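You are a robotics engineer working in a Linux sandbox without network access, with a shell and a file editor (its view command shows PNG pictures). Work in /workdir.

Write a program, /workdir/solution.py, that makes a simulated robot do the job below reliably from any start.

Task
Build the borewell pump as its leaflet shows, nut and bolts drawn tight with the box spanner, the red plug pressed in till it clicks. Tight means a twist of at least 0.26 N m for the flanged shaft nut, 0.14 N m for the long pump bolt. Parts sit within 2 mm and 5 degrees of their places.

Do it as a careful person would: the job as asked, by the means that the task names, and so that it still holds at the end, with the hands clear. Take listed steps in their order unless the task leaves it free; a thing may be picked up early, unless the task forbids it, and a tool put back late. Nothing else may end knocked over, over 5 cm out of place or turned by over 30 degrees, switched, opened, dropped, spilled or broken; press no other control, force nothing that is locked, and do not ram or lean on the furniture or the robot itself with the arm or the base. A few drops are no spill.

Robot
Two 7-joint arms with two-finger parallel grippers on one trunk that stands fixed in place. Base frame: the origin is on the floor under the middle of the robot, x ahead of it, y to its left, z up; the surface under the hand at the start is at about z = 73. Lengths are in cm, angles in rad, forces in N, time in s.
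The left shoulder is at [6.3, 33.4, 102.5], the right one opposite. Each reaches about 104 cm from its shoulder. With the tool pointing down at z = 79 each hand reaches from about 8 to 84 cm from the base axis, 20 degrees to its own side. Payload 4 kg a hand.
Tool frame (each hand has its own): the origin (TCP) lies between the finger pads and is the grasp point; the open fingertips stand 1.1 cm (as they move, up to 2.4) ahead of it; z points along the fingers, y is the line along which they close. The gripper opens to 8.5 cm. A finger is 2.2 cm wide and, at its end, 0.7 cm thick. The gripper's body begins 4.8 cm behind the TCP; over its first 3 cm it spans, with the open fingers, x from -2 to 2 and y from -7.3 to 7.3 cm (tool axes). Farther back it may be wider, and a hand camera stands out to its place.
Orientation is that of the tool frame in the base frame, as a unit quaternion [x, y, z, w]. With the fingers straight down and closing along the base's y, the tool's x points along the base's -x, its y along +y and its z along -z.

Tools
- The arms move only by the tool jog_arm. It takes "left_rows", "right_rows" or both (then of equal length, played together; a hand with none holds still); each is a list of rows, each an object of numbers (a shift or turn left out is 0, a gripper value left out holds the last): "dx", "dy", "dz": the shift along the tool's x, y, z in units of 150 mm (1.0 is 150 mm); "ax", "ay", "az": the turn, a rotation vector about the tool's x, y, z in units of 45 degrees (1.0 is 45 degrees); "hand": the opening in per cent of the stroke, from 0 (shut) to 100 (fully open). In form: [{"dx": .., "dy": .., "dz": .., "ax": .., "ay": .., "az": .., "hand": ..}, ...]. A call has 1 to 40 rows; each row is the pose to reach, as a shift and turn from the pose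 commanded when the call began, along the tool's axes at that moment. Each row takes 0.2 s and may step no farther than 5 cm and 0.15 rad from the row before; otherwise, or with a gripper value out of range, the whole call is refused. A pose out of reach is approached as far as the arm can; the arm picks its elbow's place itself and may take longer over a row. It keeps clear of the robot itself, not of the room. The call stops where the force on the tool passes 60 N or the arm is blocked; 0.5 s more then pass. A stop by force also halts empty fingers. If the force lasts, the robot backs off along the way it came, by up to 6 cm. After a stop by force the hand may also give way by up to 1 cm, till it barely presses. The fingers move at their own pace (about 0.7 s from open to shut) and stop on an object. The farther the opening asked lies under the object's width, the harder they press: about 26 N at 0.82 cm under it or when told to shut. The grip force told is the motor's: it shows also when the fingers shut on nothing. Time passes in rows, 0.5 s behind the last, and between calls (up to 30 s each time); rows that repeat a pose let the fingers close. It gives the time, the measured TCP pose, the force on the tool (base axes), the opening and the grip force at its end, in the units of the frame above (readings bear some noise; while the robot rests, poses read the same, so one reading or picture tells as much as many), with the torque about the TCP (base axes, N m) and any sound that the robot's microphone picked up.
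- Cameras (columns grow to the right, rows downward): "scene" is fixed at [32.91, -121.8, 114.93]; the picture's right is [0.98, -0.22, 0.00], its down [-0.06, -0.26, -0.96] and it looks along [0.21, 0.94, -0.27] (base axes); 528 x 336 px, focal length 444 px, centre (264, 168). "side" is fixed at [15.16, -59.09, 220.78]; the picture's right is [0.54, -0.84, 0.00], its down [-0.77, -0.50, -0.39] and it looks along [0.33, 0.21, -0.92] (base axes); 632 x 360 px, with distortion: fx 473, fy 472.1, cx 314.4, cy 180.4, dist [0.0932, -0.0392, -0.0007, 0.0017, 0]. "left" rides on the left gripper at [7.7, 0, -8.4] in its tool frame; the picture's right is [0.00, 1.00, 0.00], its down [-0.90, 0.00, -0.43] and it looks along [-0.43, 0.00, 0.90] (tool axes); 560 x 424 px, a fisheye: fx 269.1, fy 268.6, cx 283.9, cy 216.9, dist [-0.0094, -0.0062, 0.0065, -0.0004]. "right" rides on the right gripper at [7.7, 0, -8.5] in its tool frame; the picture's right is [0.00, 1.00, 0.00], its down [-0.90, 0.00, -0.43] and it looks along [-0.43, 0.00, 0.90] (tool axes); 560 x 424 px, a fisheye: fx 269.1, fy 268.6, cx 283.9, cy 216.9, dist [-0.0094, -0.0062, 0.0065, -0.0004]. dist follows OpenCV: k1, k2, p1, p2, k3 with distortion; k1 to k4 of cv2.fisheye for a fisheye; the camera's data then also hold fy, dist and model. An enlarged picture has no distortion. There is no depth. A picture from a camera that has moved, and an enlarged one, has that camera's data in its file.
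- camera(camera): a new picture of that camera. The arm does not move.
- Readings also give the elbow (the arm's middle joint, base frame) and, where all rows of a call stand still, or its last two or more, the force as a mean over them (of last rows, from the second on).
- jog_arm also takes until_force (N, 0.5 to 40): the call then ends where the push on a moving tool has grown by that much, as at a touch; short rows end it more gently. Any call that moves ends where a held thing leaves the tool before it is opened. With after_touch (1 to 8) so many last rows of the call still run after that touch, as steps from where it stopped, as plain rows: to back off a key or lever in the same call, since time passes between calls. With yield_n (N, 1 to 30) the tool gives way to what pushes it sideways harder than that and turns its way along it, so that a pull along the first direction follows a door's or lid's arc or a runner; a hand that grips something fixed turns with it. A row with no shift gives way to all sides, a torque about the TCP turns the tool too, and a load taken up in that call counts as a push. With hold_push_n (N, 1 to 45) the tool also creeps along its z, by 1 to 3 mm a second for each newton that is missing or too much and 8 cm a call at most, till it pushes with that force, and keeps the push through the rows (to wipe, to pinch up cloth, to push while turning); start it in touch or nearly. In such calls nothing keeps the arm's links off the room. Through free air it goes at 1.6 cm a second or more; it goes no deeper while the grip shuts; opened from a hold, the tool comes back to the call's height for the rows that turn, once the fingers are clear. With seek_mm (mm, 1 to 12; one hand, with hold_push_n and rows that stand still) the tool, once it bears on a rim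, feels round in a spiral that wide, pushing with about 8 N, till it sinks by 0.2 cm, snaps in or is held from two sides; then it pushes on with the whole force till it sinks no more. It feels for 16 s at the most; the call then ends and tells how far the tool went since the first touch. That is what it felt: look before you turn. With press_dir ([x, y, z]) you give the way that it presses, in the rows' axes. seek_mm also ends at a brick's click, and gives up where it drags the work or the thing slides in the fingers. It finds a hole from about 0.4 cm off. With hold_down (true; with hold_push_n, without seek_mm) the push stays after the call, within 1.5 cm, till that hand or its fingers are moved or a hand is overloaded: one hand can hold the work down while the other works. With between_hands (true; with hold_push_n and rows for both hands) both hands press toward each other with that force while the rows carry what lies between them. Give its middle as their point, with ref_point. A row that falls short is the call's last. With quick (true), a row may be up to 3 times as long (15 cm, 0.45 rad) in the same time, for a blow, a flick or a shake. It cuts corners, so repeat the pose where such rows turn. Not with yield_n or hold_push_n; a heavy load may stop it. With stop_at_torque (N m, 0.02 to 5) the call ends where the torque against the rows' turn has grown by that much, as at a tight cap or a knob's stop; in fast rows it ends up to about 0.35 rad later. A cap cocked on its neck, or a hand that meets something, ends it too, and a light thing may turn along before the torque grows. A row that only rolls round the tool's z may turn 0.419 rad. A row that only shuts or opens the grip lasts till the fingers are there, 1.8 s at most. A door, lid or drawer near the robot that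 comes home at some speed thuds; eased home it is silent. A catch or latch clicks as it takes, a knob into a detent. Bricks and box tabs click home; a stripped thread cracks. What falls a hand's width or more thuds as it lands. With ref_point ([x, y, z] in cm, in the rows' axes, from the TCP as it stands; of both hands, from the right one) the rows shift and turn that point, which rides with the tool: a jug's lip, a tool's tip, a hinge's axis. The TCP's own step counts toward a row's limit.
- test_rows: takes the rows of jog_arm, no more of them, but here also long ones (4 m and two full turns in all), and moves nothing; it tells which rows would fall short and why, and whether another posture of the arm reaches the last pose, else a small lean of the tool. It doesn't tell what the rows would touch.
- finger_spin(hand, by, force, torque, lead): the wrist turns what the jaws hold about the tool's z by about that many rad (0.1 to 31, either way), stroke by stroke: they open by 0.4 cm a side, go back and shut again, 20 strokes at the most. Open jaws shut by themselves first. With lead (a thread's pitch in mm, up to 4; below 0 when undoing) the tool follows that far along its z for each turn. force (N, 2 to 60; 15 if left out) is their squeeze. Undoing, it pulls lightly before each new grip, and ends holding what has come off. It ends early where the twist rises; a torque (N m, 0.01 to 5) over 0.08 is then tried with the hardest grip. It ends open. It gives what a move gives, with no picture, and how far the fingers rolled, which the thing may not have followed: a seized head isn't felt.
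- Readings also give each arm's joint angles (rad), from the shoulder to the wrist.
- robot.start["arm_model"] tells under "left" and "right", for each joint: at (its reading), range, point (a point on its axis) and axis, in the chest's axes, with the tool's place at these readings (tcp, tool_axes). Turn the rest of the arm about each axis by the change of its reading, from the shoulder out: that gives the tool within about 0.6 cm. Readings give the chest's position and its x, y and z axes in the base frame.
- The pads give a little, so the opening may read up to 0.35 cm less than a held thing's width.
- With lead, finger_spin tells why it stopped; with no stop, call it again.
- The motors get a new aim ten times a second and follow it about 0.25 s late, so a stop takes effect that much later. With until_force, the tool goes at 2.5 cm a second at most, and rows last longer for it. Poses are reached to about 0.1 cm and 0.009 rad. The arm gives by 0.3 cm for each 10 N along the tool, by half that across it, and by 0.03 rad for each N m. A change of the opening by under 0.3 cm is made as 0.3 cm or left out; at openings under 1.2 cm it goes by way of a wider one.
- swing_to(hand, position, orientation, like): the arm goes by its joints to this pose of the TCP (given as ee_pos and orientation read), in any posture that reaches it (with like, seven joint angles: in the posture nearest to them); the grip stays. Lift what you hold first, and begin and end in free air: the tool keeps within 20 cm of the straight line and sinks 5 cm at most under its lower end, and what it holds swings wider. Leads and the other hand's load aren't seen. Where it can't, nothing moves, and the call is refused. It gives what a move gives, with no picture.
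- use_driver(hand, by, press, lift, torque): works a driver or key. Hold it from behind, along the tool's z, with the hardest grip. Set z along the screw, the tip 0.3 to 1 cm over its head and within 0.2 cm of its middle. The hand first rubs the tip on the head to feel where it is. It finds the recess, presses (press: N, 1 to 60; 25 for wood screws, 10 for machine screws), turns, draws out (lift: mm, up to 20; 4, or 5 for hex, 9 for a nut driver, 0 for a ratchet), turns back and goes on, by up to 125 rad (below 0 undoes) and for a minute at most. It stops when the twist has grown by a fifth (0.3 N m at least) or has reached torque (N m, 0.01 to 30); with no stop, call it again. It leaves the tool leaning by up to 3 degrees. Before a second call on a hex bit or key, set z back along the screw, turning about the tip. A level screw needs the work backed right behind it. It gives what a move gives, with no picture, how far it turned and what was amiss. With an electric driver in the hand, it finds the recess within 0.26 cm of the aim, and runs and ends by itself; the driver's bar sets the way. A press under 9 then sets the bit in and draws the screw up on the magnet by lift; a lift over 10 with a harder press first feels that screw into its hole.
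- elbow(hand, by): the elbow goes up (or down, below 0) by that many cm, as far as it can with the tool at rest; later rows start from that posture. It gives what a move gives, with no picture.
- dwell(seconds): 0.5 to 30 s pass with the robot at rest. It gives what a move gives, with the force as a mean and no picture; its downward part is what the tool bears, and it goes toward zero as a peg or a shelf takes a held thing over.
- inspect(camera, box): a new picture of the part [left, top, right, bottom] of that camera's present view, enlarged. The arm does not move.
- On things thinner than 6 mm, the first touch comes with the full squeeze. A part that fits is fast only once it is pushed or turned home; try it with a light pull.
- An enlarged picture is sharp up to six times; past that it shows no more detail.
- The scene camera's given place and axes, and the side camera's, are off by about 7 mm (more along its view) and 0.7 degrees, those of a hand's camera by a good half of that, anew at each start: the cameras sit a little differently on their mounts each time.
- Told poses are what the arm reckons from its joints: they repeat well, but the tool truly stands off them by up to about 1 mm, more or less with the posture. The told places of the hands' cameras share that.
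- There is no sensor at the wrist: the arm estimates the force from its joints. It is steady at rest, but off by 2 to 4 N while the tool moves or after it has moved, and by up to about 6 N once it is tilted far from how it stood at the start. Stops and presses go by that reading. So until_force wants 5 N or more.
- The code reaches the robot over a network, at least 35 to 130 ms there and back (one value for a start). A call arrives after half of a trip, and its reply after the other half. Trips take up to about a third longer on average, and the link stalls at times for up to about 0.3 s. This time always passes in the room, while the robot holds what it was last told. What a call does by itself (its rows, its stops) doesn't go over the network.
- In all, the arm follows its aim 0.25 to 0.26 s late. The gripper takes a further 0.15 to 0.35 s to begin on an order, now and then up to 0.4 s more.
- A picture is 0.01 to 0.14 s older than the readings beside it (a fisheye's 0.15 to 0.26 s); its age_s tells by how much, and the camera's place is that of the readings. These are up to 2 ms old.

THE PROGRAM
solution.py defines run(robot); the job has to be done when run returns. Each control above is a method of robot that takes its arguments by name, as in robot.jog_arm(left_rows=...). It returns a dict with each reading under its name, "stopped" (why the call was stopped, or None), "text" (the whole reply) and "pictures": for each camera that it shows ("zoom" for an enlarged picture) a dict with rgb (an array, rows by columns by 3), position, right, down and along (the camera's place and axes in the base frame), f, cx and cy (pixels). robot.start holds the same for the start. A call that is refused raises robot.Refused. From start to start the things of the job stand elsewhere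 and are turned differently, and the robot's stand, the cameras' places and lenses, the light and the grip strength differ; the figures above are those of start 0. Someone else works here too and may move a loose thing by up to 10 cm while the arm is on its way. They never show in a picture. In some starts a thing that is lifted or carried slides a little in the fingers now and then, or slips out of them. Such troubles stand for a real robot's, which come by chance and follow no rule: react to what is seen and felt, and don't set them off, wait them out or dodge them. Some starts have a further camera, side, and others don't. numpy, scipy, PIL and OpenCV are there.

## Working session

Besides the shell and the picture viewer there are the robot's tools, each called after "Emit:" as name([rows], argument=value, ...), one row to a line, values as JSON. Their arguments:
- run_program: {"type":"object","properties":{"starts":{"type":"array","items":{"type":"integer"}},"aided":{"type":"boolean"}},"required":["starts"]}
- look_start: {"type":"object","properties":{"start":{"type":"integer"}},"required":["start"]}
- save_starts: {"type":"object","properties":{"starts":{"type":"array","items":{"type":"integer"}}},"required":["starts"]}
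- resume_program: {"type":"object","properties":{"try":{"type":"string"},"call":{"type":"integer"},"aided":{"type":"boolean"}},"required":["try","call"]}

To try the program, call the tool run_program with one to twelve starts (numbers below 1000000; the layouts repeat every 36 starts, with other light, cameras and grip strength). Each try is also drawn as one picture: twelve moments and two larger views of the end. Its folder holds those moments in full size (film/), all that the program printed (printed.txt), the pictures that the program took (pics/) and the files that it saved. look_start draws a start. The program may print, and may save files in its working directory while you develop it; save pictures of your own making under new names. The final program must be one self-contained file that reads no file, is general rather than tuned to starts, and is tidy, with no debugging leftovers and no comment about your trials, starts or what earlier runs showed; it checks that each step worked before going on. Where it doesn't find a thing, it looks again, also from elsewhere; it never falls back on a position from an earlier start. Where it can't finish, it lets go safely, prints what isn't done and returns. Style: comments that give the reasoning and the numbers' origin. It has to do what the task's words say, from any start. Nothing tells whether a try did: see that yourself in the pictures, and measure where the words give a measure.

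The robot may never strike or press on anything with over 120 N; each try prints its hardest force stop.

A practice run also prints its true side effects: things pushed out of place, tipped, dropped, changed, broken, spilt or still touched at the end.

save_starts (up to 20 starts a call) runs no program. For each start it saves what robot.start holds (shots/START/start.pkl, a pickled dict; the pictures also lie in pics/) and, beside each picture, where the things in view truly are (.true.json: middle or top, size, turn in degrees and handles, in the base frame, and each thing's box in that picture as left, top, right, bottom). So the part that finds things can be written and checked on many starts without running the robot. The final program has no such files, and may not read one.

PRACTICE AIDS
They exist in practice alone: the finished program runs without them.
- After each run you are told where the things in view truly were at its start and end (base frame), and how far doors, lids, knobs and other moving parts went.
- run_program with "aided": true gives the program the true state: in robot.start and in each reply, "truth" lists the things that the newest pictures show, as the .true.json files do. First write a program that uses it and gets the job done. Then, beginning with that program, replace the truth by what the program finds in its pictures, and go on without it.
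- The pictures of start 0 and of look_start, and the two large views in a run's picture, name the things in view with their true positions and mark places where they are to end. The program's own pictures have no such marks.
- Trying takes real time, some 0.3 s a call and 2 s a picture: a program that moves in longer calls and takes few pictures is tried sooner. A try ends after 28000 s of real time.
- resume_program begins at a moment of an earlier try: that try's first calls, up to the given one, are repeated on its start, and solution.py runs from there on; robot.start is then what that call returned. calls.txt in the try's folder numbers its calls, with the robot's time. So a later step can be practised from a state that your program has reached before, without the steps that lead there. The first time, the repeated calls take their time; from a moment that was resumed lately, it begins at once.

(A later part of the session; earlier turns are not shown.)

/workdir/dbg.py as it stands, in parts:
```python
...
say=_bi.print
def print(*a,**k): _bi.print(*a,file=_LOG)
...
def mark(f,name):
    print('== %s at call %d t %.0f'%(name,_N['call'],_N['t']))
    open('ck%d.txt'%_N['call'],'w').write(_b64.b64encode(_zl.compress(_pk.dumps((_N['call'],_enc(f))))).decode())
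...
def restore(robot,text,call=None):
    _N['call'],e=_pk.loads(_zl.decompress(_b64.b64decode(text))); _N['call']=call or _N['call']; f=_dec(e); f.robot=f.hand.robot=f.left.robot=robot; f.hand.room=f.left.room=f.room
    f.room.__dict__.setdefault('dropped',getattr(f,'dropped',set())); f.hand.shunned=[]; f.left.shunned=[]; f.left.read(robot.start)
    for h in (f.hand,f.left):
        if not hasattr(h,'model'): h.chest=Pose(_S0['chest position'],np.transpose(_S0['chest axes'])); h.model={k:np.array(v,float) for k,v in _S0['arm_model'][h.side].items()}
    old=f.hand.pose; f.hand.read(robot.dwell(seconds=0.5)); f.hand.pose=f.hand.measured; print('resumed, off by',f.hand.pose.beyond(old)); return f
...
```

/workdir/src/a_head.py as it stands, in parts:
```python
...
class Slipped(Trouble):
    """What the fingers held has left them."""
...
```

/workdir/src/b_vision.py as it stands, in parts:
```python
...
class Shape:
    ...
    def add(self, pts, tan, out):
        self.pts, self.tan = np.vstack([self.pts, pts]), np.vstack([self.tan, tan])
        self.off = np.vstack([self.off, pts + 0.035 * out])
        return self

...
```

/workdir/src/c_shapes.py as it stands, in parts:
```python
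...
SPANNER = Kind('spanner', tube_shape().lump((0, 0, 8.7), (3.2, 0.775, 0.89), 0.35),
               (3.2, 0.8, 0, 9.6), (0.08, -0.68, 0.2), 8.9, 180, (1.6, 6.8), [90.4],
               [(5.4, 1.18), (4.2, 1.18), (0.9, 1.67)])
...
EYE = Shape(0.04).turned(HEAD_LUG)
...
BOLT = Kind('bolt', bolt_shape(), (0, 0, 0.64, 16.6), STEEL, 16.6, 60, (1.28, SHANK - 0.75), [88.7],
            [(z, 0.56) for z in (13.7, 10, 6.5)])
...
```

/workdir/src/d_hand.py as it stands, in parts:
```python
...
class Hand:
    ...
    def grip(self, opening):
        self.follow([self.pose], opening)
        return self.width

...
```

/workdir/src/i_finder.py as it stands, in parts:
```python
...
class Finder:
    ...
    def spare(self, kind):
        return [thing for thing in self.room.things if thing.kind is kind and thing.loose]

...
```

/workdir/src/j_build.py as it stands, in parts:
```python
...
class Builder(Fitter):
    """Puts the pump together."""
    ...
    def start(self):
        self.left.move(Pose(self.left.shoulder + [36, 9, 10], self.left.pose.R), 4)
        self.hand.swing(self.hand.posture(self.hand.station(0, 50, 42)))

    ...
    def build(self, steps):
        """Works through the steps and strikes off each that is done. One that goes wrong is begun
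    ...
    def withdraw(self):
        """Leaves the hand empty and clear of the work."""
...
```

View /workdir/v/a.png

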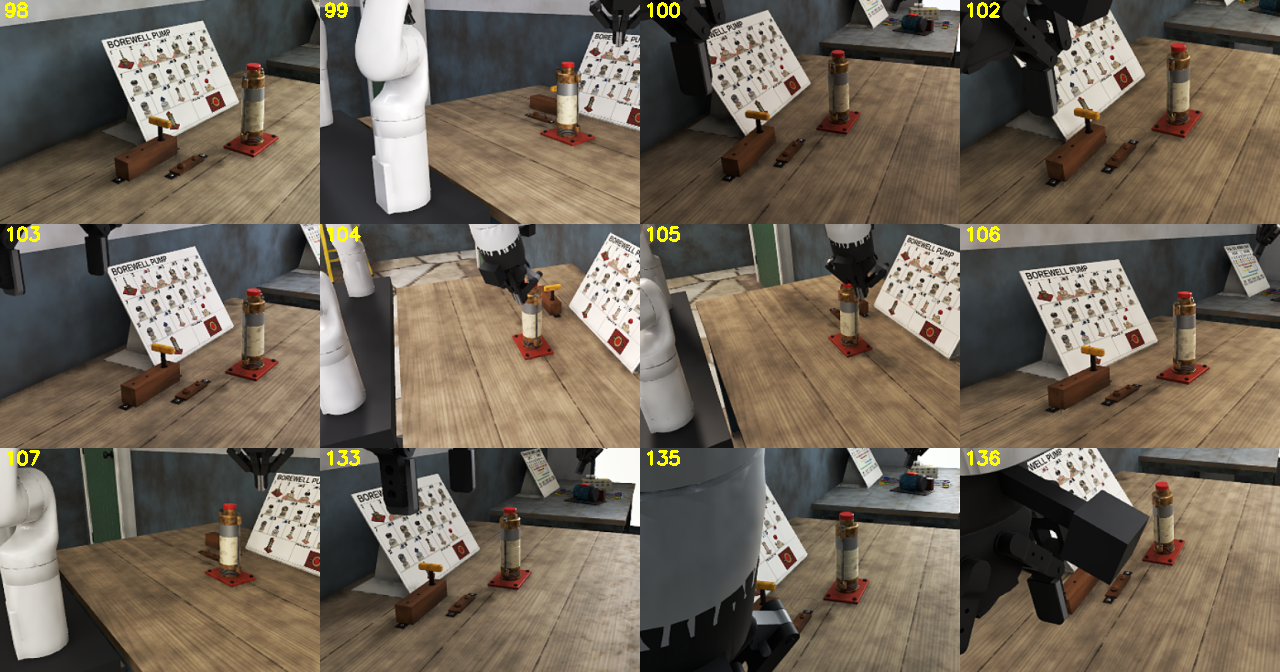

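```bash
cd /workdir && cat runs/083_start98/printed.txt; for d in runs/083_*; do echo $d $(wc -l < $d/printed.txt); done; tail -n 75 runs/083_start104/calls.txt | cut -c1-220
```

```text
The pump is built.
runs/083_start100 1
runs/083_start102 1
runs/083_start103 1
runs/083_start104 1
runs/083_start105 1
runs/083_start106 1
runs/083_start107 1
runs/083_start133 1
runs/083_start135 1
runs/083_start136 1
runs/083_start98 1
runs/083_start99 1
590 1609.8 s test_rows
591 1611.6 s jog_arm
592 1612.7 s dwell
593 1612.8 s inspect
594 1613.9 s dwell
595 1614.0 s inspect
596 1615.6 s jog_arm
597 1616.0 s test_rows
598 1618.4 s jog_arm
599 1619.4 s dwell
600 1619.5 s inspect
601 1620.6 s dwell
602 1620.7 s inspect
603 1622.9 s jog_arm
604 1624.3 s jog_arm
605 1629.1 s jog_arm
606 1629.9 s jog_arm
607 1630.7 s jog_arm
608 1631.4 s jog_arm
609 1632.2 s jog_arm
610 1633.0 s jog_arm
611 1633.8 s jog_arm
612 1634.6 s jog_arm
613 1635.3 s jog_arm
614 1636.1 s jog_arm
615 1636.9 s jog_arm
616 1637.7 s jog_arm
617 1638.6 s jog_arm
618 1639.3 s jog_arm
619 1640.5 s jog_arm
620 1642.1 s jog_arm
621 1644.7 s jog_arm
622 1644.8 s test_rows
623 1650.6 s jog_arm
624 1651.7 s dwell
625 1651.8 s inspect
626 1652.9 s dwell
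627 1653.0 s inspect
628 1654.5 s jog_arm
629 1656.1 s jog_arm
630 1659.1 s jog_arm
631 1660.4 s jog_arm
632 1661.7 s jog_arm
633 1666.7 s jog_arm
634 1667.5 s jog_arm
635 1670.2 s jog_arm
636 1671.4 s jog_arm
637 1673.2 s jog_arm
638 1674.3 s dwell
639 1674.4 s inspect
640 1676.0 s test_rows
641 1683.4 s jog_arm
642 1684.5 s dwell
643 1684.5 s inspect
644 1685.0 s test_rows
645 1686.6 s jog_arm
646 1689.6 s jog_arm
647 1691.4 s jog_arm
648 1691.5 s test_rows
649 1696.9 s jog_arm
650 1698.0 s dwell
651 1698.1 s inspect
652 1699.7 s jog_arm
653 1701.1 s jog_arm
654 1702.3 s jog_arm
655 1702.4 s test_rows
656 1705.3 s jog_arm
657 1706.4 s dwell
658 1706.5 s inspect
659 1709.8 s test_rows
660 1713.2 s jog_arm
661 1717.3 s jog_arm
662 1718.3 s jog_arm
663 1718.4 s test_rows
664 1722.8 s jog_arm
```

```bash
cd /workdir && cat pv.py; for d in runs/083_*; do echo $d $(stat -c '%y' $d/film.png | cut -c12-19) $(ls $d/pics/*.png | wc -l); done; ls runs/083_start104/pics/*.png | tail -8; awk '{print $4}' runs/083_start133/calls.txt | sort | uniq -c; grep -c . runs/083_start133/calls.txt; awk 'NF>4' runs/083_start133/calls.txt | head
```

```text
import sys,glob,cv2,numpy as np,json
d=sys.argv[1]; size=int(sys.argv[2]); a,b=int(sys.argv[3]),int(sys.argv[4])
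fs=sorted((int(f.split('/')[-1].split('_')[0]),f) for f in glob.glob(d+'/pics/*'+(sys.argv[5] if len(sys.argv)>5 else '')+'.png'))
ims=[]
for c,f in fs:
    if a<=c<=b:
        im=cv2.imread(f); im=cv2.resize(im,(size,size),interpolation=cv2.INTER_AREA); cv2.putText(im,str(c),(3,14),0,.5,(0,255,255),1); ims.append(im)
c=min(len(ims),max(1,1260//size)); ims+=[0*ims[0]]*(-len(ims)%c)
cv2.imwrite('/workdir/v/a.png',np.vstack([np.hstack(ims[i:i+c]) for i in range(0,len(ims),c)]))
runs/083_start100 00:00:00 110
runs/083_start102 00:00:00 112
runs/083_start103 00:00:00 121
runs/083_start104 00:00:00 103
runs/083_start105 00:00:00 106
runs/083_start106 00:00:00 119
runs/083_start107 00:00:00 104
runs/083_start133 00:00:00 197
runs/083_start135 00:00:00 119
runs/083_start136 00:00:00 110
runs/083_start98 00:00:00 136
runs/083_start99 00:00:00 110
runs/083_start104/pics/656_zoom.png
runs/083_start104/pics/658_zoom.png
runs/083_start104/pics/681_zoom.png
runs/083_start104/pics/683_zoom.png
runs/083_start104/pics/696_zoom.png
runs/083_start104/pics/700_zoom.png
runs/083_start104/pics/708_zoom.png
runs/083_start104/pics/715_zoom.png
     56 camera
    193 dwell
      9 finger_spin
    137 inspect
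    438 jog_arm
     50 swing_to
    270 test_rows
1153
```

```bash
cd /workdir && cat > last.py <<'E'
import sys,glob,cv2,numpy as np
ds=sorted(glob.glob('runs/%03d_*'%int(sys.argv[1])),key=lambda d:int(d.split('start')[1]))
ims=[]
for d in ds:
    fs=sorted(glob.glob(d+'/pics/*zoom*.png'),key=lambda f:int(f.split('/')[-1].split('_')[0]))
    for f in (fs[-4],fs[-1]):
        im=cv2.resize(cv2.imread(f),(200,200),interpolation=cv2.INTER_AREA)
        cv2.putText(im,d.split('start')[1],(4,16),0,0.6,(0,255,255),2); ims.append(im)
cv2.imwrite('v/b.png',np.vstack([np.hstack(ims[i:i+6]) for i in range(0,len(ims),6)]))
E
python3 last.py 83
```

```text
(no output)
```

View /workdir/v/b.png

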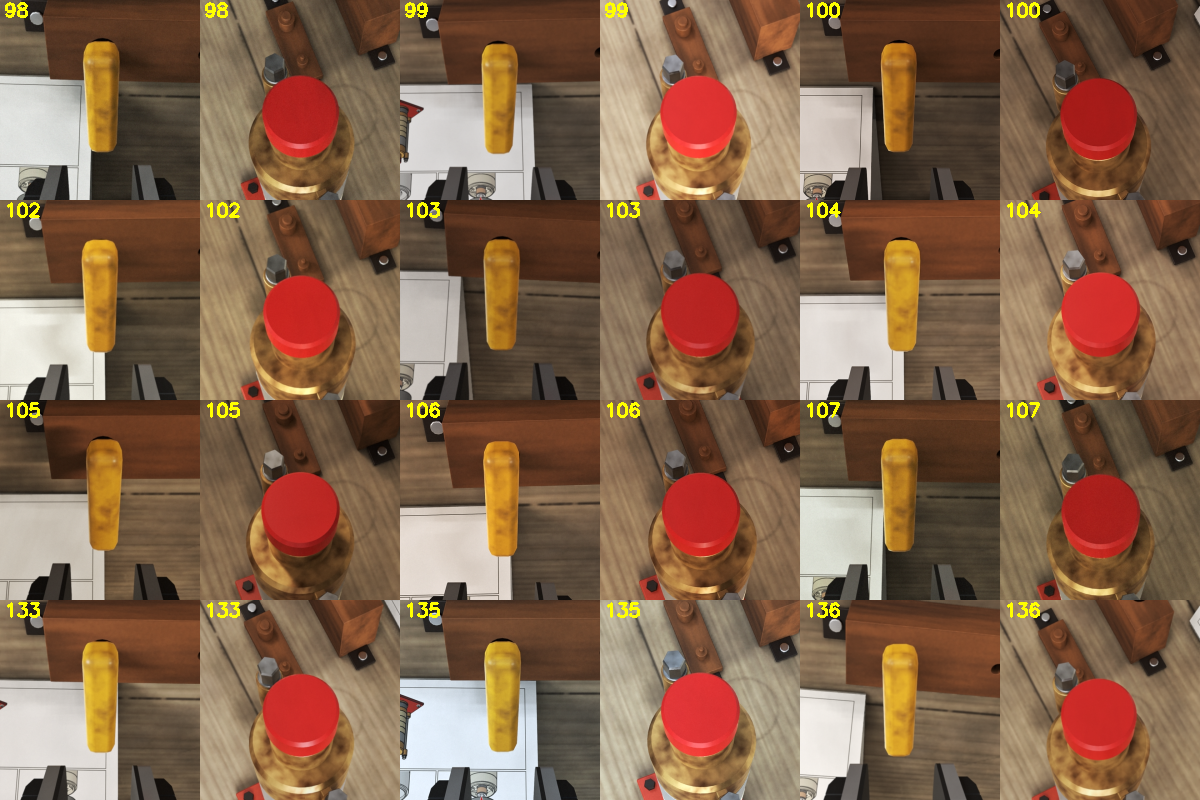

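View /workdir/runs/083_start133/film.png

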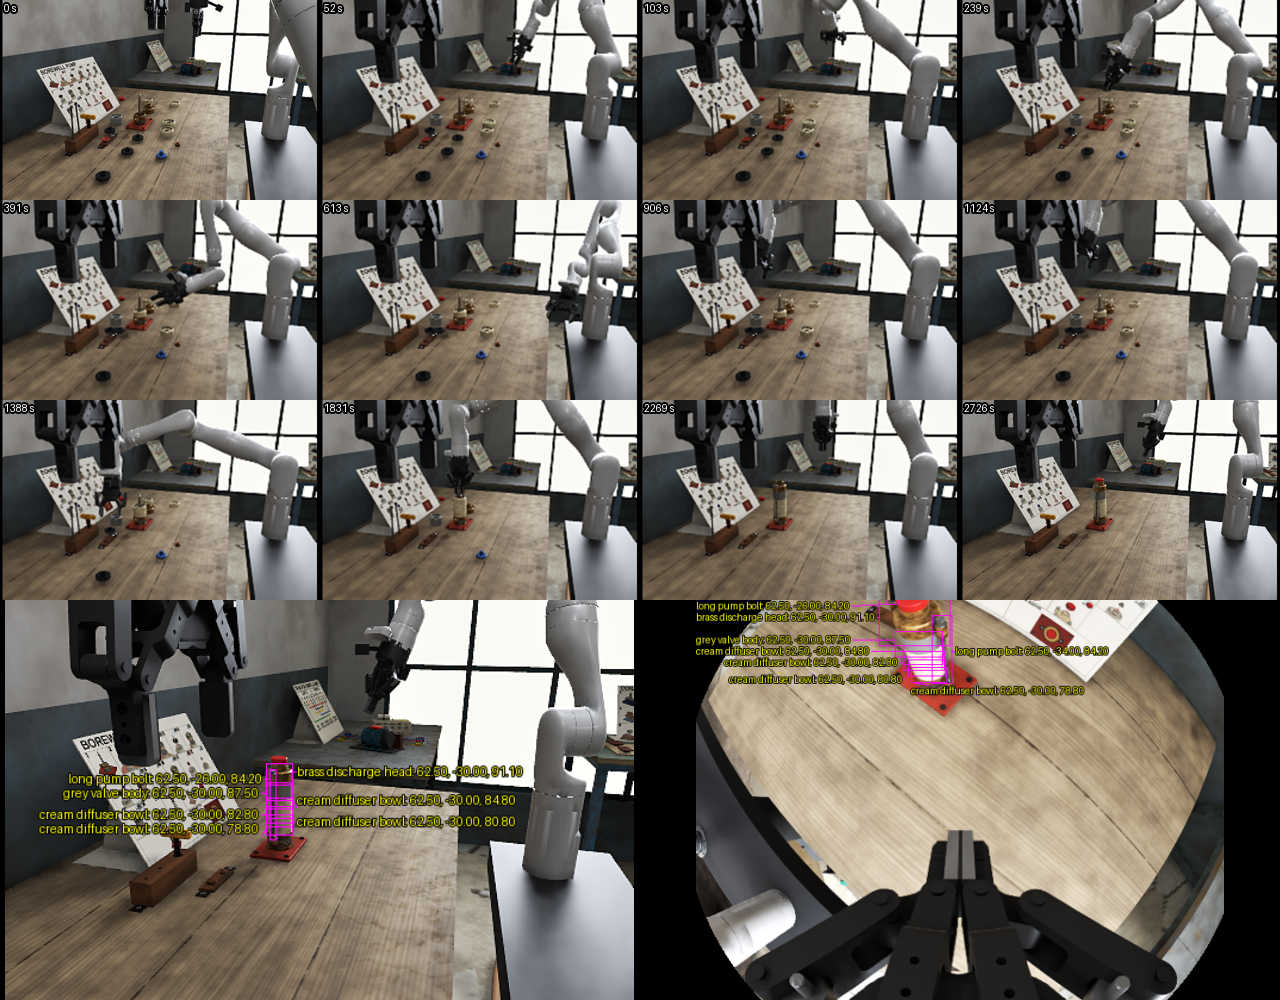

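```bash
cd /workdir && python3 pv.py runs/083_start133 105 150 760 zoom && cp v/a.png v/c133.png && python3 pv.py runs/083_start98 105 0 1000 zoom && cp v/a.png v/c98.png && python3 pv.py runs/083_start135 105 0 1000 zoom && cp v/a.png v/c135.png
```

```text
(no output)
```

View /workdir/v/c133.png

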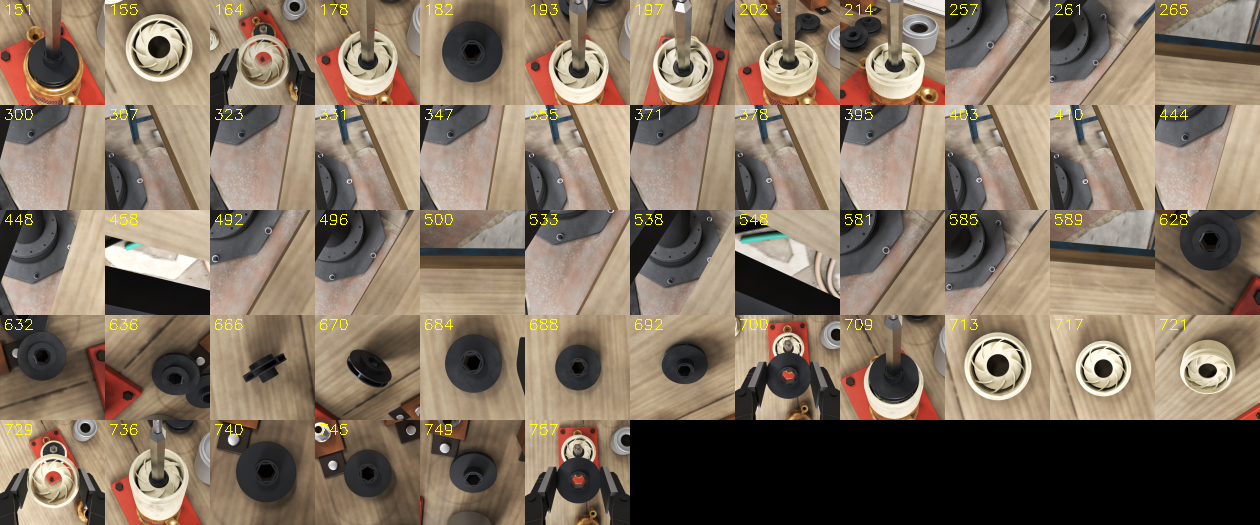

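View /workdir/v/c98.png

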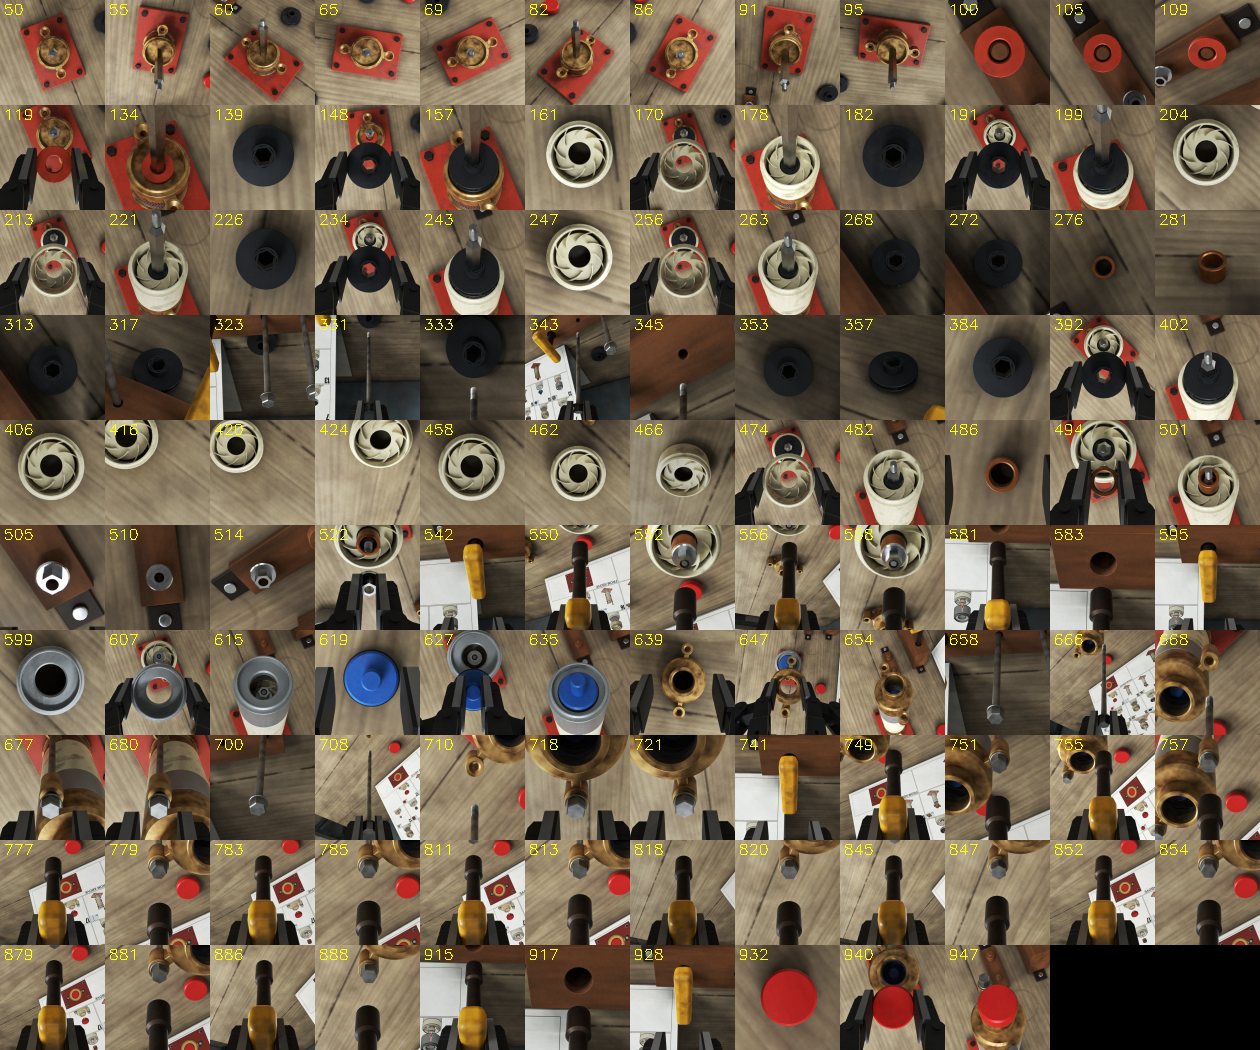

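View /workdir/v/c135.png

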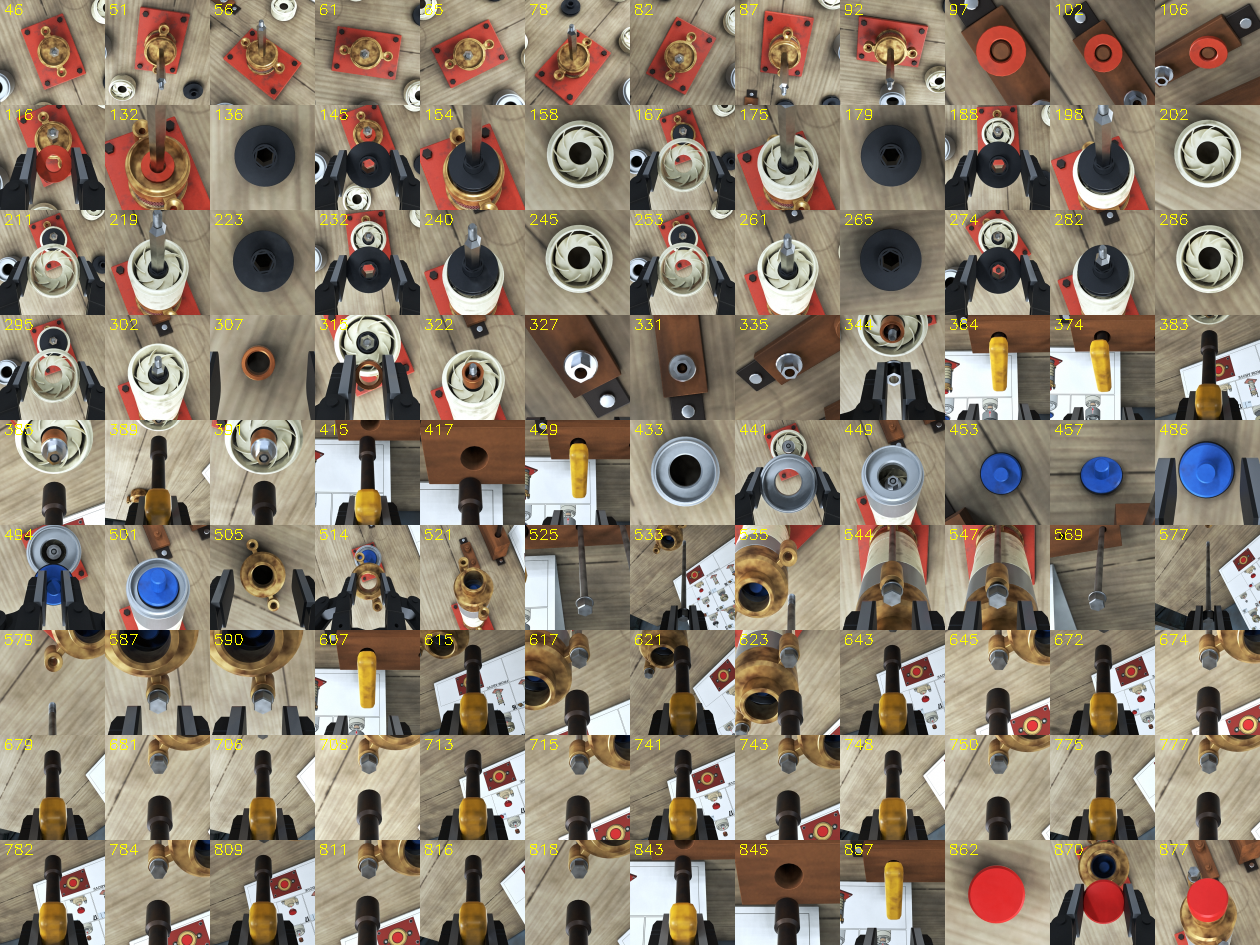

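```bash
cd /workdir && cat rs.sh && echo ---- && cat mk.sh && echo ---- && cat dbg.py && echo ---- && cat ex15.py && echo ---- && ls runs/082_start68 runs/082_start64 | head -40 && sed -n 745,772p runs/081_start68/calls.txt && grep -n "^==" runs/082_start68/log.txt | tail -14
```

```text
#!/bin/bash
# rs.sh RUN CALL extra.py : builds a solution that resumes from that checkpoint
cd /workdir; d=$(ls -d runs/$(printf %03d ${1%%.*})_*$( [[ $1 == *.* ]] && echo start${1##*.}) | head -1)
echo "_CK='$(cat $d/ck$2.txt)'" > /tmp/ck.py; ./mk.sh dbg.py /tmp/ck.py $3; echo $d
----
#!/bin/bash
cd /workdir; cat src/*.py "$@" > solution.py; python3 -c "import ast;ast.parse(open('solution.py').read())" && wc -l solution.py
----


# ======================= development only
import pickle as _pk, time as _time, io as _io, base64 as _b64, zlib as _zl, sys as _sys, traceback as _tb
np.set_printoptions(precision=3, suppress=True, linewidth=200, legacy='1.25')
import builtins as _bi
_LOG=open('log.txt','w',buffering=1)
_J=open('joints.txt','w',buffering=1)
say=_bi.print
def print(*a,**k): _bi.print(*a,file=_LOG)
_N={'call':0,'pic':0,'t':0}
def dump(view,name):
    d={k:v for k,v in view.__dict__.items() if k not in('soft','fields','screen')}
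    for k in ('told','cam','tool'): d[k]=None if d[k] is None else (d[k].p,d[k].R)
    _pk.dump(d,open(name+'.pkl','wb'))
class _Spy:
    def __init__(s,r): s._r=r; s.start=r.start; s.Refused=r.Refused
    def __getattr__(s,n):
        f=getattr(s._r,n)
        def g(**k):
            _N['call']+=1; rep=f(**k); _N['t']=rep.get('time_s',_N['t'])
            if n in('jog_arm','swing_to','elbow'):
                sd='left' if 'left_rows' in k or k.get('hand')=='left' else 'right'
                _J.write('%d %s %s %d %s\n'%(_N['call'],sd,n,len(k.get(sd+'_rows',[])),' '.join('%.3f'%v for key in('ee_pos','orientation','joint angles','elbow') for v in rep[sd+'_'+key])))
            if n in('finger_spin','use_driver') or rep.get('stopped') or 'stopped in row' in rep['text'] or 'seek_mm' in k or any(w in rep['text'] for w in('heard',)):
                print('  #%d t%.0f %s'%(_N['call'],_N['t'],n),{a:b for a,b in k.items() if 'rows' not in a},'|',' '.join(l for l in rep['text'].split('\n') if not l.startswith(('left_','right_','chest','time_s','right joints','left joints'))),'F',rep.get('right_force'),'T',rep.get('right_wrist_torque'),'w',rep.get('right_gripper_width'))
            return rep
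        return g
_KINDS={k:v for k,v in list(globals().items()) if isinstance(v,Kind)}
def _name(shape): return next((k for k,v in _KINDS.items() if v.shape is shape),'SPANNER' if shape is TUBE else 'HOLE' if shape in(HOLSTER,BOLT_HOLE) else 'EYE' if shape is EYE else 'pump')
_look=Hand.look
def _look2(s,*a,**k):
    v=_look(s,*a,**k); v.n=_N['call']; dump(v,'v%04d'%v.n); return v
Hand.look=_look2
_locate=locate
def locate(view,shape,guesses,*a,**k):
    f=_locate(view,shape,guesses,*a,**k); g=guesses[len(guesses)//2]; who=_sys._getframe(1).f_code.co_name
    if who not in('calibrate','measure_load','attitude'): _show(view,shape,f,g,who)
    return f
_refine=refine
def refine(views,shape,*a,**k):
    f=_refine(views,shape,*a,**k); fr=_sys._getframe(1)
    if fr.f_code.co_name=='measure_load':
        me=fr.f_back.f_locals['self']
        for v in views: _show(v,shape,f,me.hand.pose@me.hand.load.pose,'held' if v is views[0] else None)
    return f
_attitude=attitude
def attitude(views,thing,table):
    f=_attitude(views,thing,table); _pk.dump((thing.kind.name,thing.pose.p,thing.pose.R,thing.perched,table,[v.n for v in views]),open('s%04d.pkl'%views[0].n,'wb'))
    for v in views: _show(v,thing.kind.shape,f,thing.pose,None)
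    print('  #%d,%d study %s %.2f tilt %.0f'%(views[0].n,views[1].n,thing.kind.name,f.score,f.pose.tilt/DEG),'mid',f.pose([0,0,thing.kind.height/2]).round(2),'low %.2f'%(f.pose(thing.kind.points)[:,2].min()-table))
    return f
_trace=trace
def trace(views,thing,room):
    f=_trace(views,thing,room); kind,near,table=thing.kind,thing.pose,room.table
    if len(views)==2:
        _pk.dump((kind.name,near.p,near.R,False,table,[v.n for v in views]),open('s%04d.pkl'%views[0].n,'wb'))
        for v in views: _show(v,kind.shape,f,near,None)
        print('  #%d,%d trace %s %.2f tilt %.0f'%(views[0].n,views[1].n,kind.name,f.score,f.pose.tilt/DEG),'mid',f.pose([0,0,kind.height/2]).round(2),'low %.2f'%(f.pose(kind.points)[:,2].min()-table),'axis',f.pose.R[:,2].round(2))
    return f
def _show(view,shape,f,g,who):
    if 1:
        d=f.pose.beyond(g)/np.repeat([1,DEG],3)
        if who: print('  #%d %s %s %.2f'%(view.n,who,_name(shape),f.score),'d',d.round(2),'sd',None if f.cov is None else (np.sqrt(np.diag(f.cov))/np.repeat([1,DEG],3)).round(2))
        _pk.dump((_name(shape),f.pose.p,f.pose.R,g.p,g.R),open('f%04d_%s.pkl'%(view.n,_name(shape)),'wb'))
        if not hasattr(view,'im'): view.im=view.rgb.copy()
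        for u,v in view.project(f.pose(view.edge_points(shape,f.pose)[0])):
            cv2.circle(view.im,(int(u*8),int(v*8)),6,(0,255,0) if _name(shape)!='pump' else (0,255,255),-1,cv2.LINE_AA,3)
        cv2.imwrite('o%04d.jpg'%view.n,view.im[...,::-1])
_CL={k:v for k,v in list(globals().items()) if isinstance(v,type) and k in('Pose','Thing','Shape','Room','Hand','Arm','Picker','View','Fitter','Builder')}
def _enc(x):
    if isinstance(x,Kind): return ('K',next(k for k,v in _KINDS.items() if v is x))
    if type(x).__name__ in _CL: return ('O',type(x).__name__,{k:_enc(v) for k,v in x.__dict__.items() if k not in('robot','reply','rgb','soft','fields') and not(k=='room' and isinstance(x,Hand))})
    if isinstance(x,list): return [_enc(v) for v in x]
    if isinstance(x,set): return ('S',[_enc(v) for v in x])
    if isinstance(x,dict): return ('D',[(_enc(k),_enc(v)) for k,v in x.items()])
    return ('V',x)
def _dec(x):
    if isinstance(x,list): return [_dec(v) for v in x]
    if x[0]=='K': return _KINDS[x[1]]
    if x[0]=='V': return x[1]
    if x[0]=='S': return {_dec(v) for v in x[1]}
    if x[0]=='D': return {_dec(k):_dec(v) for k,v in x[1]}
    c=_CL.get({'Fitter':'Builder','Arm':'Picker'}.get(x[1],x[1])); o=c.__new__(c); o.__dict__.update({k:_dec(v) for k,v in x[2].items()}); return o
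def mark(f,name):
    print('== %s at call %d t %.0f'%(name,_N['call'],_N['t']))
    open('ck%d.txt'%_N['call'],'w').write(_b64.b64encode(_zl.compress(_pk.dumps((_N['call'],_enc(f))))).decode())
_S0={'chest position': [0.0, 0.01, 102.47], 'chest axes': [[1.0, 0.0004, 0.0], [-0.0004, 1.0, 0.0], [0.0, 0.0, 1.0]], 'arm_model': {'left': {'at': [0.625, 0.45501, 0.00559, 0.87685, -0.00244, 1.80973, 2.5206], 'range': [[-3.05433, 3.05433], [-2.19911, 2.19911], [-3.05433, 3.05433], [0.03491, 2.53073], [-3.05433, 3.05433], [-2.04204, 2.04204], [-3.05433, 3.05433]], 'point': [[6.0, 33.0, -12.84], [6.31, 33.44, 0.0], [14.19, 28.54, 18.9], [21.32, 22.61, 37.79], [37.42, 10.32, 42.72], [45.78, 4.32, 45.23], [45.77, 4.31, 28.48]], 'axis': [[0.0, 0.0, -1.0], [0.5851, 0.811, 0.0], [0.3565, -0.2572, 0.8982], [0.581, 0.8139, 0.0024], [0.7905, -0.565, 0.2365], [0.5815, 0.8136, 0.0001], [-0.0001, 0.0002, -1.0]], 'slides': [False, False, False, False, False, False, False], 'tcp': [45.77, 4.31, 14.28], 'tool_axes': [[-1.0, -0.0004, 0.0001], [-0.0004, 1.0, 0.0002], [-0.0001, 0.0002, -1.0]]}, 'right': {'at': [-0.98786, 0.67282, -1.74254, 1.56992, 0.66654, 1.67761, 2.42182], 'range': [[-3.05433, 3.05433], [-2.19911, 2.19911], [-3.05433, 3.05433], [0.03491, 2.53073], [-3.05433, 3.05433], [-2.04204, 2.04204], [-3.05433, 3.05433]], 'point': [[6.0, -33.0, -12.84], [5.55, -33.3, 0.0], [12.24, -44.59, 16.45], [19.09, -55.19, 33.3], [34.35, -41.21, 35.92], [42.27, -34.28, 37.06], [42.28, -34.27, 20.31]], 'axis': [[0.0, 0.0, 1.0], [0.8348, 0.5505, 0.0], [-0.3431, 0.5202, -0.7821], [-0.5669, 0.5493, 0.614], [-0.7493, -0.6535, -0.1072], [-0.6573, 0.7537, -0.0009], [-0.001, 0.0004, 1.0]], 'slides': [False, False, False, False, False, False, False], 'tcp': [42.29, -34.28, 6.11], 'tool_axes': [[-1.0, 0.0026,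 -0.001], [0.0026, 1.0, -0.0004], [0.001, -0.0004, -1.0]]}}}
def restore(robot,text,call=None):
    _N['call'],e=_pk.loads(_zl.decompress(_b64.b64decode(text))); _N['call']=call or _N['call']; f=_dec(e); f.robot=f.hand.robot=f.left.robot=robot; f.hand.room=f.left.room=f.room
    f.room.__dict__.setdefault('dropped',getattr(f,'dropped',set())); f.hand.shunned=[]; f.left.shunned=[]; f.left.read(robot.start)
    for h in (f.hand,f.left):
        if not hasattr(h,'model'): h.chest=Pose(_S0['chest position'],np.transpose(_S0['chest axes'])); h.model={k:np.array(v,float) for k,v in _S0['arm_model'][h.side].items()}
    old=f.hand.pose; f.hand.read(robot.dwell(seconds=0.5)); f.hand.pose=f.hand.measured; print('resumed, off by',f.hand.pose.beyond(old)); return f
def guarded(fn):
    def run(robot):
        try: fn(_Spy(robot))
        except Exception as e:
            print(_tb.format_exc()); say('EXC',repr(e)[:200])
    return run
----

@guarded
def run(robot):
    global measure_load
    f=restore(robot,_CK); hand=f.hand; home=f.rack@Pose([0,-4.6,0.4]); real=Builder.holster; ml=measure_load
    def cycle(name):
        c=_N['call']; f.build([(name,f.put_spanner_back)]); say(name,'ok',_N['call']-c,f.spare(SPANNER)[0].pose.p-home.p)
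    for i in range(_REPS): cycle('plain')
    n=[0]
    def blind(*a):
        self=f; n[0]+=1; return None if n[0]<=3 else ml(*a)
    measure_load=blind; cycle('blind'); measure_load=ml
    n=[0]
    def beside(self,h):
        n[0]+=1
        if n[0]>1: return real(self,h)
        p=hand.delivery(hand.load.pose,home.moved(4.8*UP),math.pi); hand.travel(p); way=-home.R[:,0]*np.sign(home.R[0,0])
        g=p.moved(way*4.6-4.8*UP).turned(spin(np.cross(UP,way)*-22*DEG),home.p+way*4.6); hand.ease(g.moved(5*UP),1.0); hand.ease(g.moved(-0.3*UP),until_force=6); return True
    Builder.holster=beside; cycle('beside')
    f.withdraw(); say('DONE')
----
runs/082_start64:
calls.txt
ck107.txt
ck127.txt
ck146.txt
ck166.txt
ck185.txt
ck205.txt
ck224.txt
ck244.txt
ck271.txt
ck290.txt
ck317.txt
ck358.txt
ck376.txt
ck395.txt
ck414.txt
ck433.txt
ck5.txt
ck74.txt
f0078_WASHER.pkl
f0082_WASHER.pkl
f0086_WASHER.pkl
f0094_WASHER.pkl
f0094_pump.pkl
f0107_WASHER.pkl
f0107_pump.pkl
f0111_IMPELLER.pkl
f0119_IMPELLER.pkl
f0119_pump.pkl
f0127_IMPELLER.pkl
f0127_pump.pkl
f0131_BOWL.pkl
f0139_BOWL.pkl
f0139_pump.pkl
f0146_BOWL.pkl
f0146_pump.pkl
f0150_IMPELLER.pkl
f0158_IMPELLER.pkl
f0158_pump.pkl
745 2040.0 s dwell
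746 2040.1 s inspect
747 2041.4 s test_rows
748 2043.0 s jog_arm
749 2046.0 s jog_arm
750 2047.1 s jog_arm
751 2047.3 s test_rows
752 2051.4 s jog_arm
753 2051.6 s test_rows
754 2055.6 s jog_arm
755 2056.7 s dwell
756 2056.8 s inspect
757 2060.8 s test_rows
758 2068.8 s jog_arm
759 2069.9 s dwell
760 2070.0 s inspect
761 2070.1 s test_rows
762 2075.5 s jog_arm
763 2076.6 s dwell
764 2076.7 s inspect
765 2078.8 s test_rows
766 2083.8 s jog_arm
767 2085.0 s dwell
768 2085.1 s camera
769 2085.2 s test_rows
770 2089.4 s jog_arm
771 2090.5 s dwell
772 2090.6 s camera
98:== sleeve at call 273 t 526
113:== shaft nut at call 300 t 761
133:== tighten the nut at call 341 t 830
139:== spanner back after the nut at call 359 t 859
148:== valve body at call 378 t 896
172:== poppet at call 478 t 1138
181:== discharge head at call 497 t 1178
196:== first bolt at call 528 t 1407
213:== second bolt at call 566 t 1656
236:== tighten the first bolt at call 610 t 1728
272:== tighten the second bolt at call 673 t 1798
279:== spanner back after the bolts at call 691 t 1828
288:== plug at call 710 t 1860
291:== press the plug at call 714 t 1873
```

```bash
cd /workdir && grep -n "^==" runs/082_start64/log.txt | tail -3; sed -n 433p runs/082_start64/calls.txt; grep -n "    def insert" -A32 src/i_fitter.py | head -70; grep -n "class Slipped" -A3 src/*.py; grep -n "raise Slipped" -B10 src/h_*.py src/d_hand.py | head -70; cat ex4.py
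```

```text
153:== valve body at call 395 t 941
162:== poppet at call 414 t 980
171:== discharge head at call 433 t 1020
433 1020.0 s inspect
247:    def insert(self, place, over, mark, drop, trust=1.0):
248-        """Lowers the load from the tool pose `over` to `drop` above its place. It is aimed by a
249-        `mark`, a shape and its pose; of the sideways shift that the camera finds for that, the
250-        share `trust` is followed. Gives the place as the camera has it."""
251-        hand, kind, (shape, pose) = self.hand, self.hand.load.kind, mark
252-        threaded, above = kind in (NUT, BOLT), over @ hand.load.pose
253-        period = 0 if threaded else kind.period
254-        for attempt, aside in enumerate(ASIDE):
255-            seen = self.sight(over, shape, [pose]) @ pose.inv() @ place
256-            if attempt != 1:
257-                seen = seen.moved((1 - trust) * (place.p - seen.p) * [1, 1, 0])
258-            goal = hand.upright(seen.moved(drop * UP + about_z(hand.heading(hand.pose)) @ aside), period)
259-            short = hand.lower(goal, 8 if threaded else 10)
260-            if short < 0.25 or (threaded and hand.caught()):
261-                return seen
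262-            if shape is EYE and short > SHANK - drop - 2.5:  # A touch on the lug tells how far the bolt has truly slid.
263-                hand.load.pose = hand.load.pose @ Pose(np.clip(SHANK - drop - short, -1, 1) * UP)
264-            over = hand.upright(above, period)
265-        raise Trouble(f'the {kind.name} does not go down')
src/a_head.py:27:class Slipped(Trouble):
src/a_head.py-28-    """What the fingers held has left them."""
src/a_head.py-29-
src/a_head.py-30-
src/h_arm.py-141-        self.shunned.append(goal)
src/h_arm.py-142-        raise Blocked('there is no clear way for the arm')
src/h_arm.py-143-
src/h_arm.py-144-    def carry(self, poses, opening=None, **options):
src/h_arm.py-145-        """Plays the poses, and notices when the jaws close in on where the load was."""
src/h_arm.py-146-        arrived = self.follow(poses, opening, **options)
src/h_arm.py-147-        if self.load is not None and (self.said('left the tool') or self.width < self.held - min(0.5, self.held / 2)):
src/h_arm.py-148-            self.load, self.taken.begun = None, True
src/h_arm.py-149-            self.room.dropped.add(self.taken.kind)
src/h_arm.py-150-            self.room.things.append(self.taken)  # The first place to look for it is where it came from.
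src/h_arm.py:151:            raise Slipped(f'the {self.taken.kind.name} keeps slipping out of the fingers')

_run=run
@guarded
def run(robot):
    _run(robot); say(open('log.txt').read().strip().split('\n')[-1][:150])
```

```bash
cd /workdir && cat > ex20.py <<'E'

def finish(f, first):
    steps=f.steps()[first:]
    try: f.build(steps)
    except f.mishaps as e: say('STOPPED',e,[n for n,_ in steps])
    else: say('BUILT')
    f.withdraw()
@guarded
def run(robot):
    if robot.start['time_s']>1500:
        f=restore(robot,_CK68,766); sp=f.spare(SPANNER)[0]; sp.begun=True; f.room.dropped.add(SPANNER)
        f.hand.grip(3.0); finish(f,20)
    else:
        f=restore(robot,_CK64); real=Builder.insert; done=[]
        def insert(self,place,over,mark,drop,trust=1.0):
            hand=self.hand
            if mark[0] is EYE and len(done)<2 and not any(math.dist(place.p,p)<1 for p in done):
                done.append(place.p); real(self,place,over,mark,drop+(8 if len(done)==1 else 3),trust)
                hand.grip(BOLT.width+0.55)
                hand.load,hand.taken.begun=None,True; self.room.dropped.add(BOLT); self.room.things.append(hand.taken)
                print('TEST release over lug'); raise Slipped('test')
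            return real(self,place,over,mark,drop,trust)
        Builder.insert=insert; finish(f,18)
E
(echo "_CK68='$(cat runs/082_start68/ck566.txt)'"; echo "_CK64='$(cat runs/082_start64/ck433.txt)'") > /tmp/ck.py; ./mk.sh dbg.py /tmp/ck.py ex20.py; grep -n "def spare" -A5 src/*.py; grep -n "SHANK =" src/*.py
```

```text
2468 solution.py
src/i_finder.py:135:    def spare(self, kind):
src/i_finder.py-136-        return [thing for thing in self.room.things if thing.kind is kind and thing.loose]
src/i_finder.py-137-
src/i_finder.py-138-    def examine(self, thing):
src/i_finder.py-139-        """Measures an upright thing from close by, and gives the score of the fit."""
src/i_finder.py-140-        kind, pose = thing.kind, thing.pose
src/c_shapes.py:8:SHANK = 15.8  # A bolt's length under its flange.
```

Emit:
resume_program(try="082_start64", call=433)

```text
start 64: the program ran to its end; ended at 1743 s after 246 calls; force stops 0; side effects: none; picture: runs/084_start64/film.png
truly, at the start (base frame, cm): fibre thrust washer middle [63.8, -8.8, 74.7], turned -92.0 degrees; black stage impeller middle [55.8, -16.1, 74.0], turned 110.0 degrees; cream diffuser bowl middle [46.7, -69.6, 74.2], turned -70.0 degrees; black stage impeller middle [43.5, -25.0, 74.0], turned -95.0 degrees; cream diffuser bowl middle [52.8, -48.8, 74.2], turned -93.0 degrees; black stage impeller middle [70.8, -46.0, 74.0], turned 0.0 degrees; cream diffuser bowl middle [71.2, -19.3, 74.3], turned -118.0 degrees; black stage impeller middle [49.6, -5.9, 74.0], turned -63.0 degrees; cream diffuser bowl middle [60.5, -58.6, 74.2], turned -179.0 degrees; bronze shaft sleeve middle [66.7, -26.2, 73.6], turned 175.0 degrees; grey valve body middle [49.7, -60.2, 74.9],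 turned -120.0 degrees; blue valve poppet middle [54.7, 11.3, 74.3], turned -124.0 degrees; brass discharge head middle [69.5, -34.1, 75.1], turned -162.0 degrees; flanged shaft nut middle [63.7, -13.5, 74.7], turned -90.0 degrees; long pump bolt middle [71.8, -0.5, 81.7], turned -90.0 degrees; long pump bolt middle [72.2, -4.6, 81.7], turned -90.0 degrees
truly, at the end (base frame, cm): fibre thrust washer middle [57.5, -30.0, 77.4], turned -84.0 degrees; black stage impeller middle [57.5, -30.0, 82.6], turned 89.0 degrees; cream diffuser bowl middle [57.5, -30.0, 80.8], turned -24.0 degrees; black stage impeller middle [57.5, -30.0, 78.6], turned -90.0 degrees; cream diffuser bowl middle [57.5, -30.0, 78.8], turned -73.0 degrees; black stage impeller middle [57.5, -30.0, 84.6], turned 25.0 degrees; cream diffuser bowl middle [57.5, -30.0, 84.8], turned -118.0 degrees; black stage impeller middle [57.5, -30.0, 80.6], turned -91.0 degrees; cream diffuser bowl middle [57.5, -30.0, 82.8], turned -148.0 degrees; bronze shaft sleeve middle [57.5, -30.0, 86.2], turned 131.0 degrees; grey valve body middle [57.5, -30.0, 87.5], turned -85.0 degrees; blue valve poppet middle [57.4, -30.0, 89.6], turned -163.0 degrees; brass discharge head middle [57.5, -30.0, 91.1], turned 90.0 degrees; flanged shaft nut middle [57.5, -30.0, 87.3], turned -124.0 degrees; long pump bolt middle [57.5, -34.0, 84.2], turned -113.0 degrees; long pump bolt middle [57.5, -26.0, 84.2], turned 159.0 degrees
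BUILT
```

Emit:
resume_program(try="081_start68", call=766)

```text
start 68: the program ran to its end; ended at 4600 s after 1305 calls; force stops 0; side effects: none; picture: runs/085_start68/film.png
truly, at the start (base frame, cm): fibre thrust washer middle [63.7, -3.8, 74.7], turned -90.0 degrees; black stage impeller middle [37.7, -21.8, 74.0], turned 96.0 degrees; cream diffuser bowl middle [54.2, -37.1, 74.2], turned -84.0 degrees; black stage impeller middle [50.2, 7.9, 74.0], turned -100.0 degrees; cream diffuser bowl middle [72.4, -34.5, 74.2], turned -2.0 degrees; black stage impeller middle [68.3, -26.2, 74.0], turned 87.0 degrees; cream diffuser bowl middle [59.5, -65.7, 74.2], turned -71.0 degrees; black stage impeller middle [51.2, -2.2, 74.0], turned 66.0 degrees; cream diffuser bowl middle [47.9, -51.0, 74.2], turned 58.0 degrees; bronze shaft sleeve middle [63.6, 8.6, 73.6], turned 83.0 degrees; grey valve body middle [73.2, -43.1, 74.9], turned -151.0 degrees; blue valve poppet middle [86.4, 3.2, 74.3], turned -77.0 degrees; brass discharge head middle [74.6, -60.9, 75.1], turned 84.0 degrees; flanged shaft nut middle [63.7, -8.5, 74.7], turned -90.0 degrees; long pump bolt middle [71.8, 4.5, 81.7], turned -90.0 degrees; long pump bolt middle [72.2, 0.4, 81.7], turned -90.0 degrees
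truly, at the end (base frame, cm): fibre thrust washer middle [57.5, -25.0, 77.4], turned -80.0 degrees; black stage impeller middle [57.5, -25.0, 78.6], turned 88.0 degrees; cream diffuser bowl middle [57.5, -25.0, 80.8], turned -69.0 degrees; black stage impeller middle [57.5, -25.0, 82.6], turned -156.0 degrees; cream diffuser bowl middle [57.4, -25.0, 84.8], turned 7.0 degrees; black stage impeller middle [57.5, -25.0, 84.6], turned 85.0 degrees; cream diffuser bowl middle [57.4, -25.0, 82.8], turned -31.0 degrees; black stage impeller middle [57.5, -25.0, 80.6], turned 26.0 degrees; cream diffuser bowl middle [57.5, -25.0, 78.8], turned 86.0 degrees; bronze shaft sleeve middle [57.5, -25.0, 86.2], turned 72.0 degrees; grey valve body middle [57.4, -25.0, 87.5], turned -107.0 degrees; blue valve poppet middle [57.5, -24.9, 89.6], turned 171.0 degrees; brass discharge head middle [57.5, -25.0, 91.1], turned 90.0 degrees; flanged shaft nut middle [57.5, -25.0, 87.3], turned 169.0 degrees; long pump bolt middle [57.5, -29.0, 84.2], turned -44.0 degrees; long pump bolt middle [57.5, -21.0, 84.2], turned 172.0 degrees
STOPPED the spanner could not be found and taken ['tighten the first bolt', 'tighten the second bolt', 'spanner back after the bolts', 'plug', 'press the plug']
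```

```bash
cd /workdir && cp final_v3.py solution.py && ls -d runs/08[4-9]*
```

```text
runs/084_start64
runs/085_start68
```

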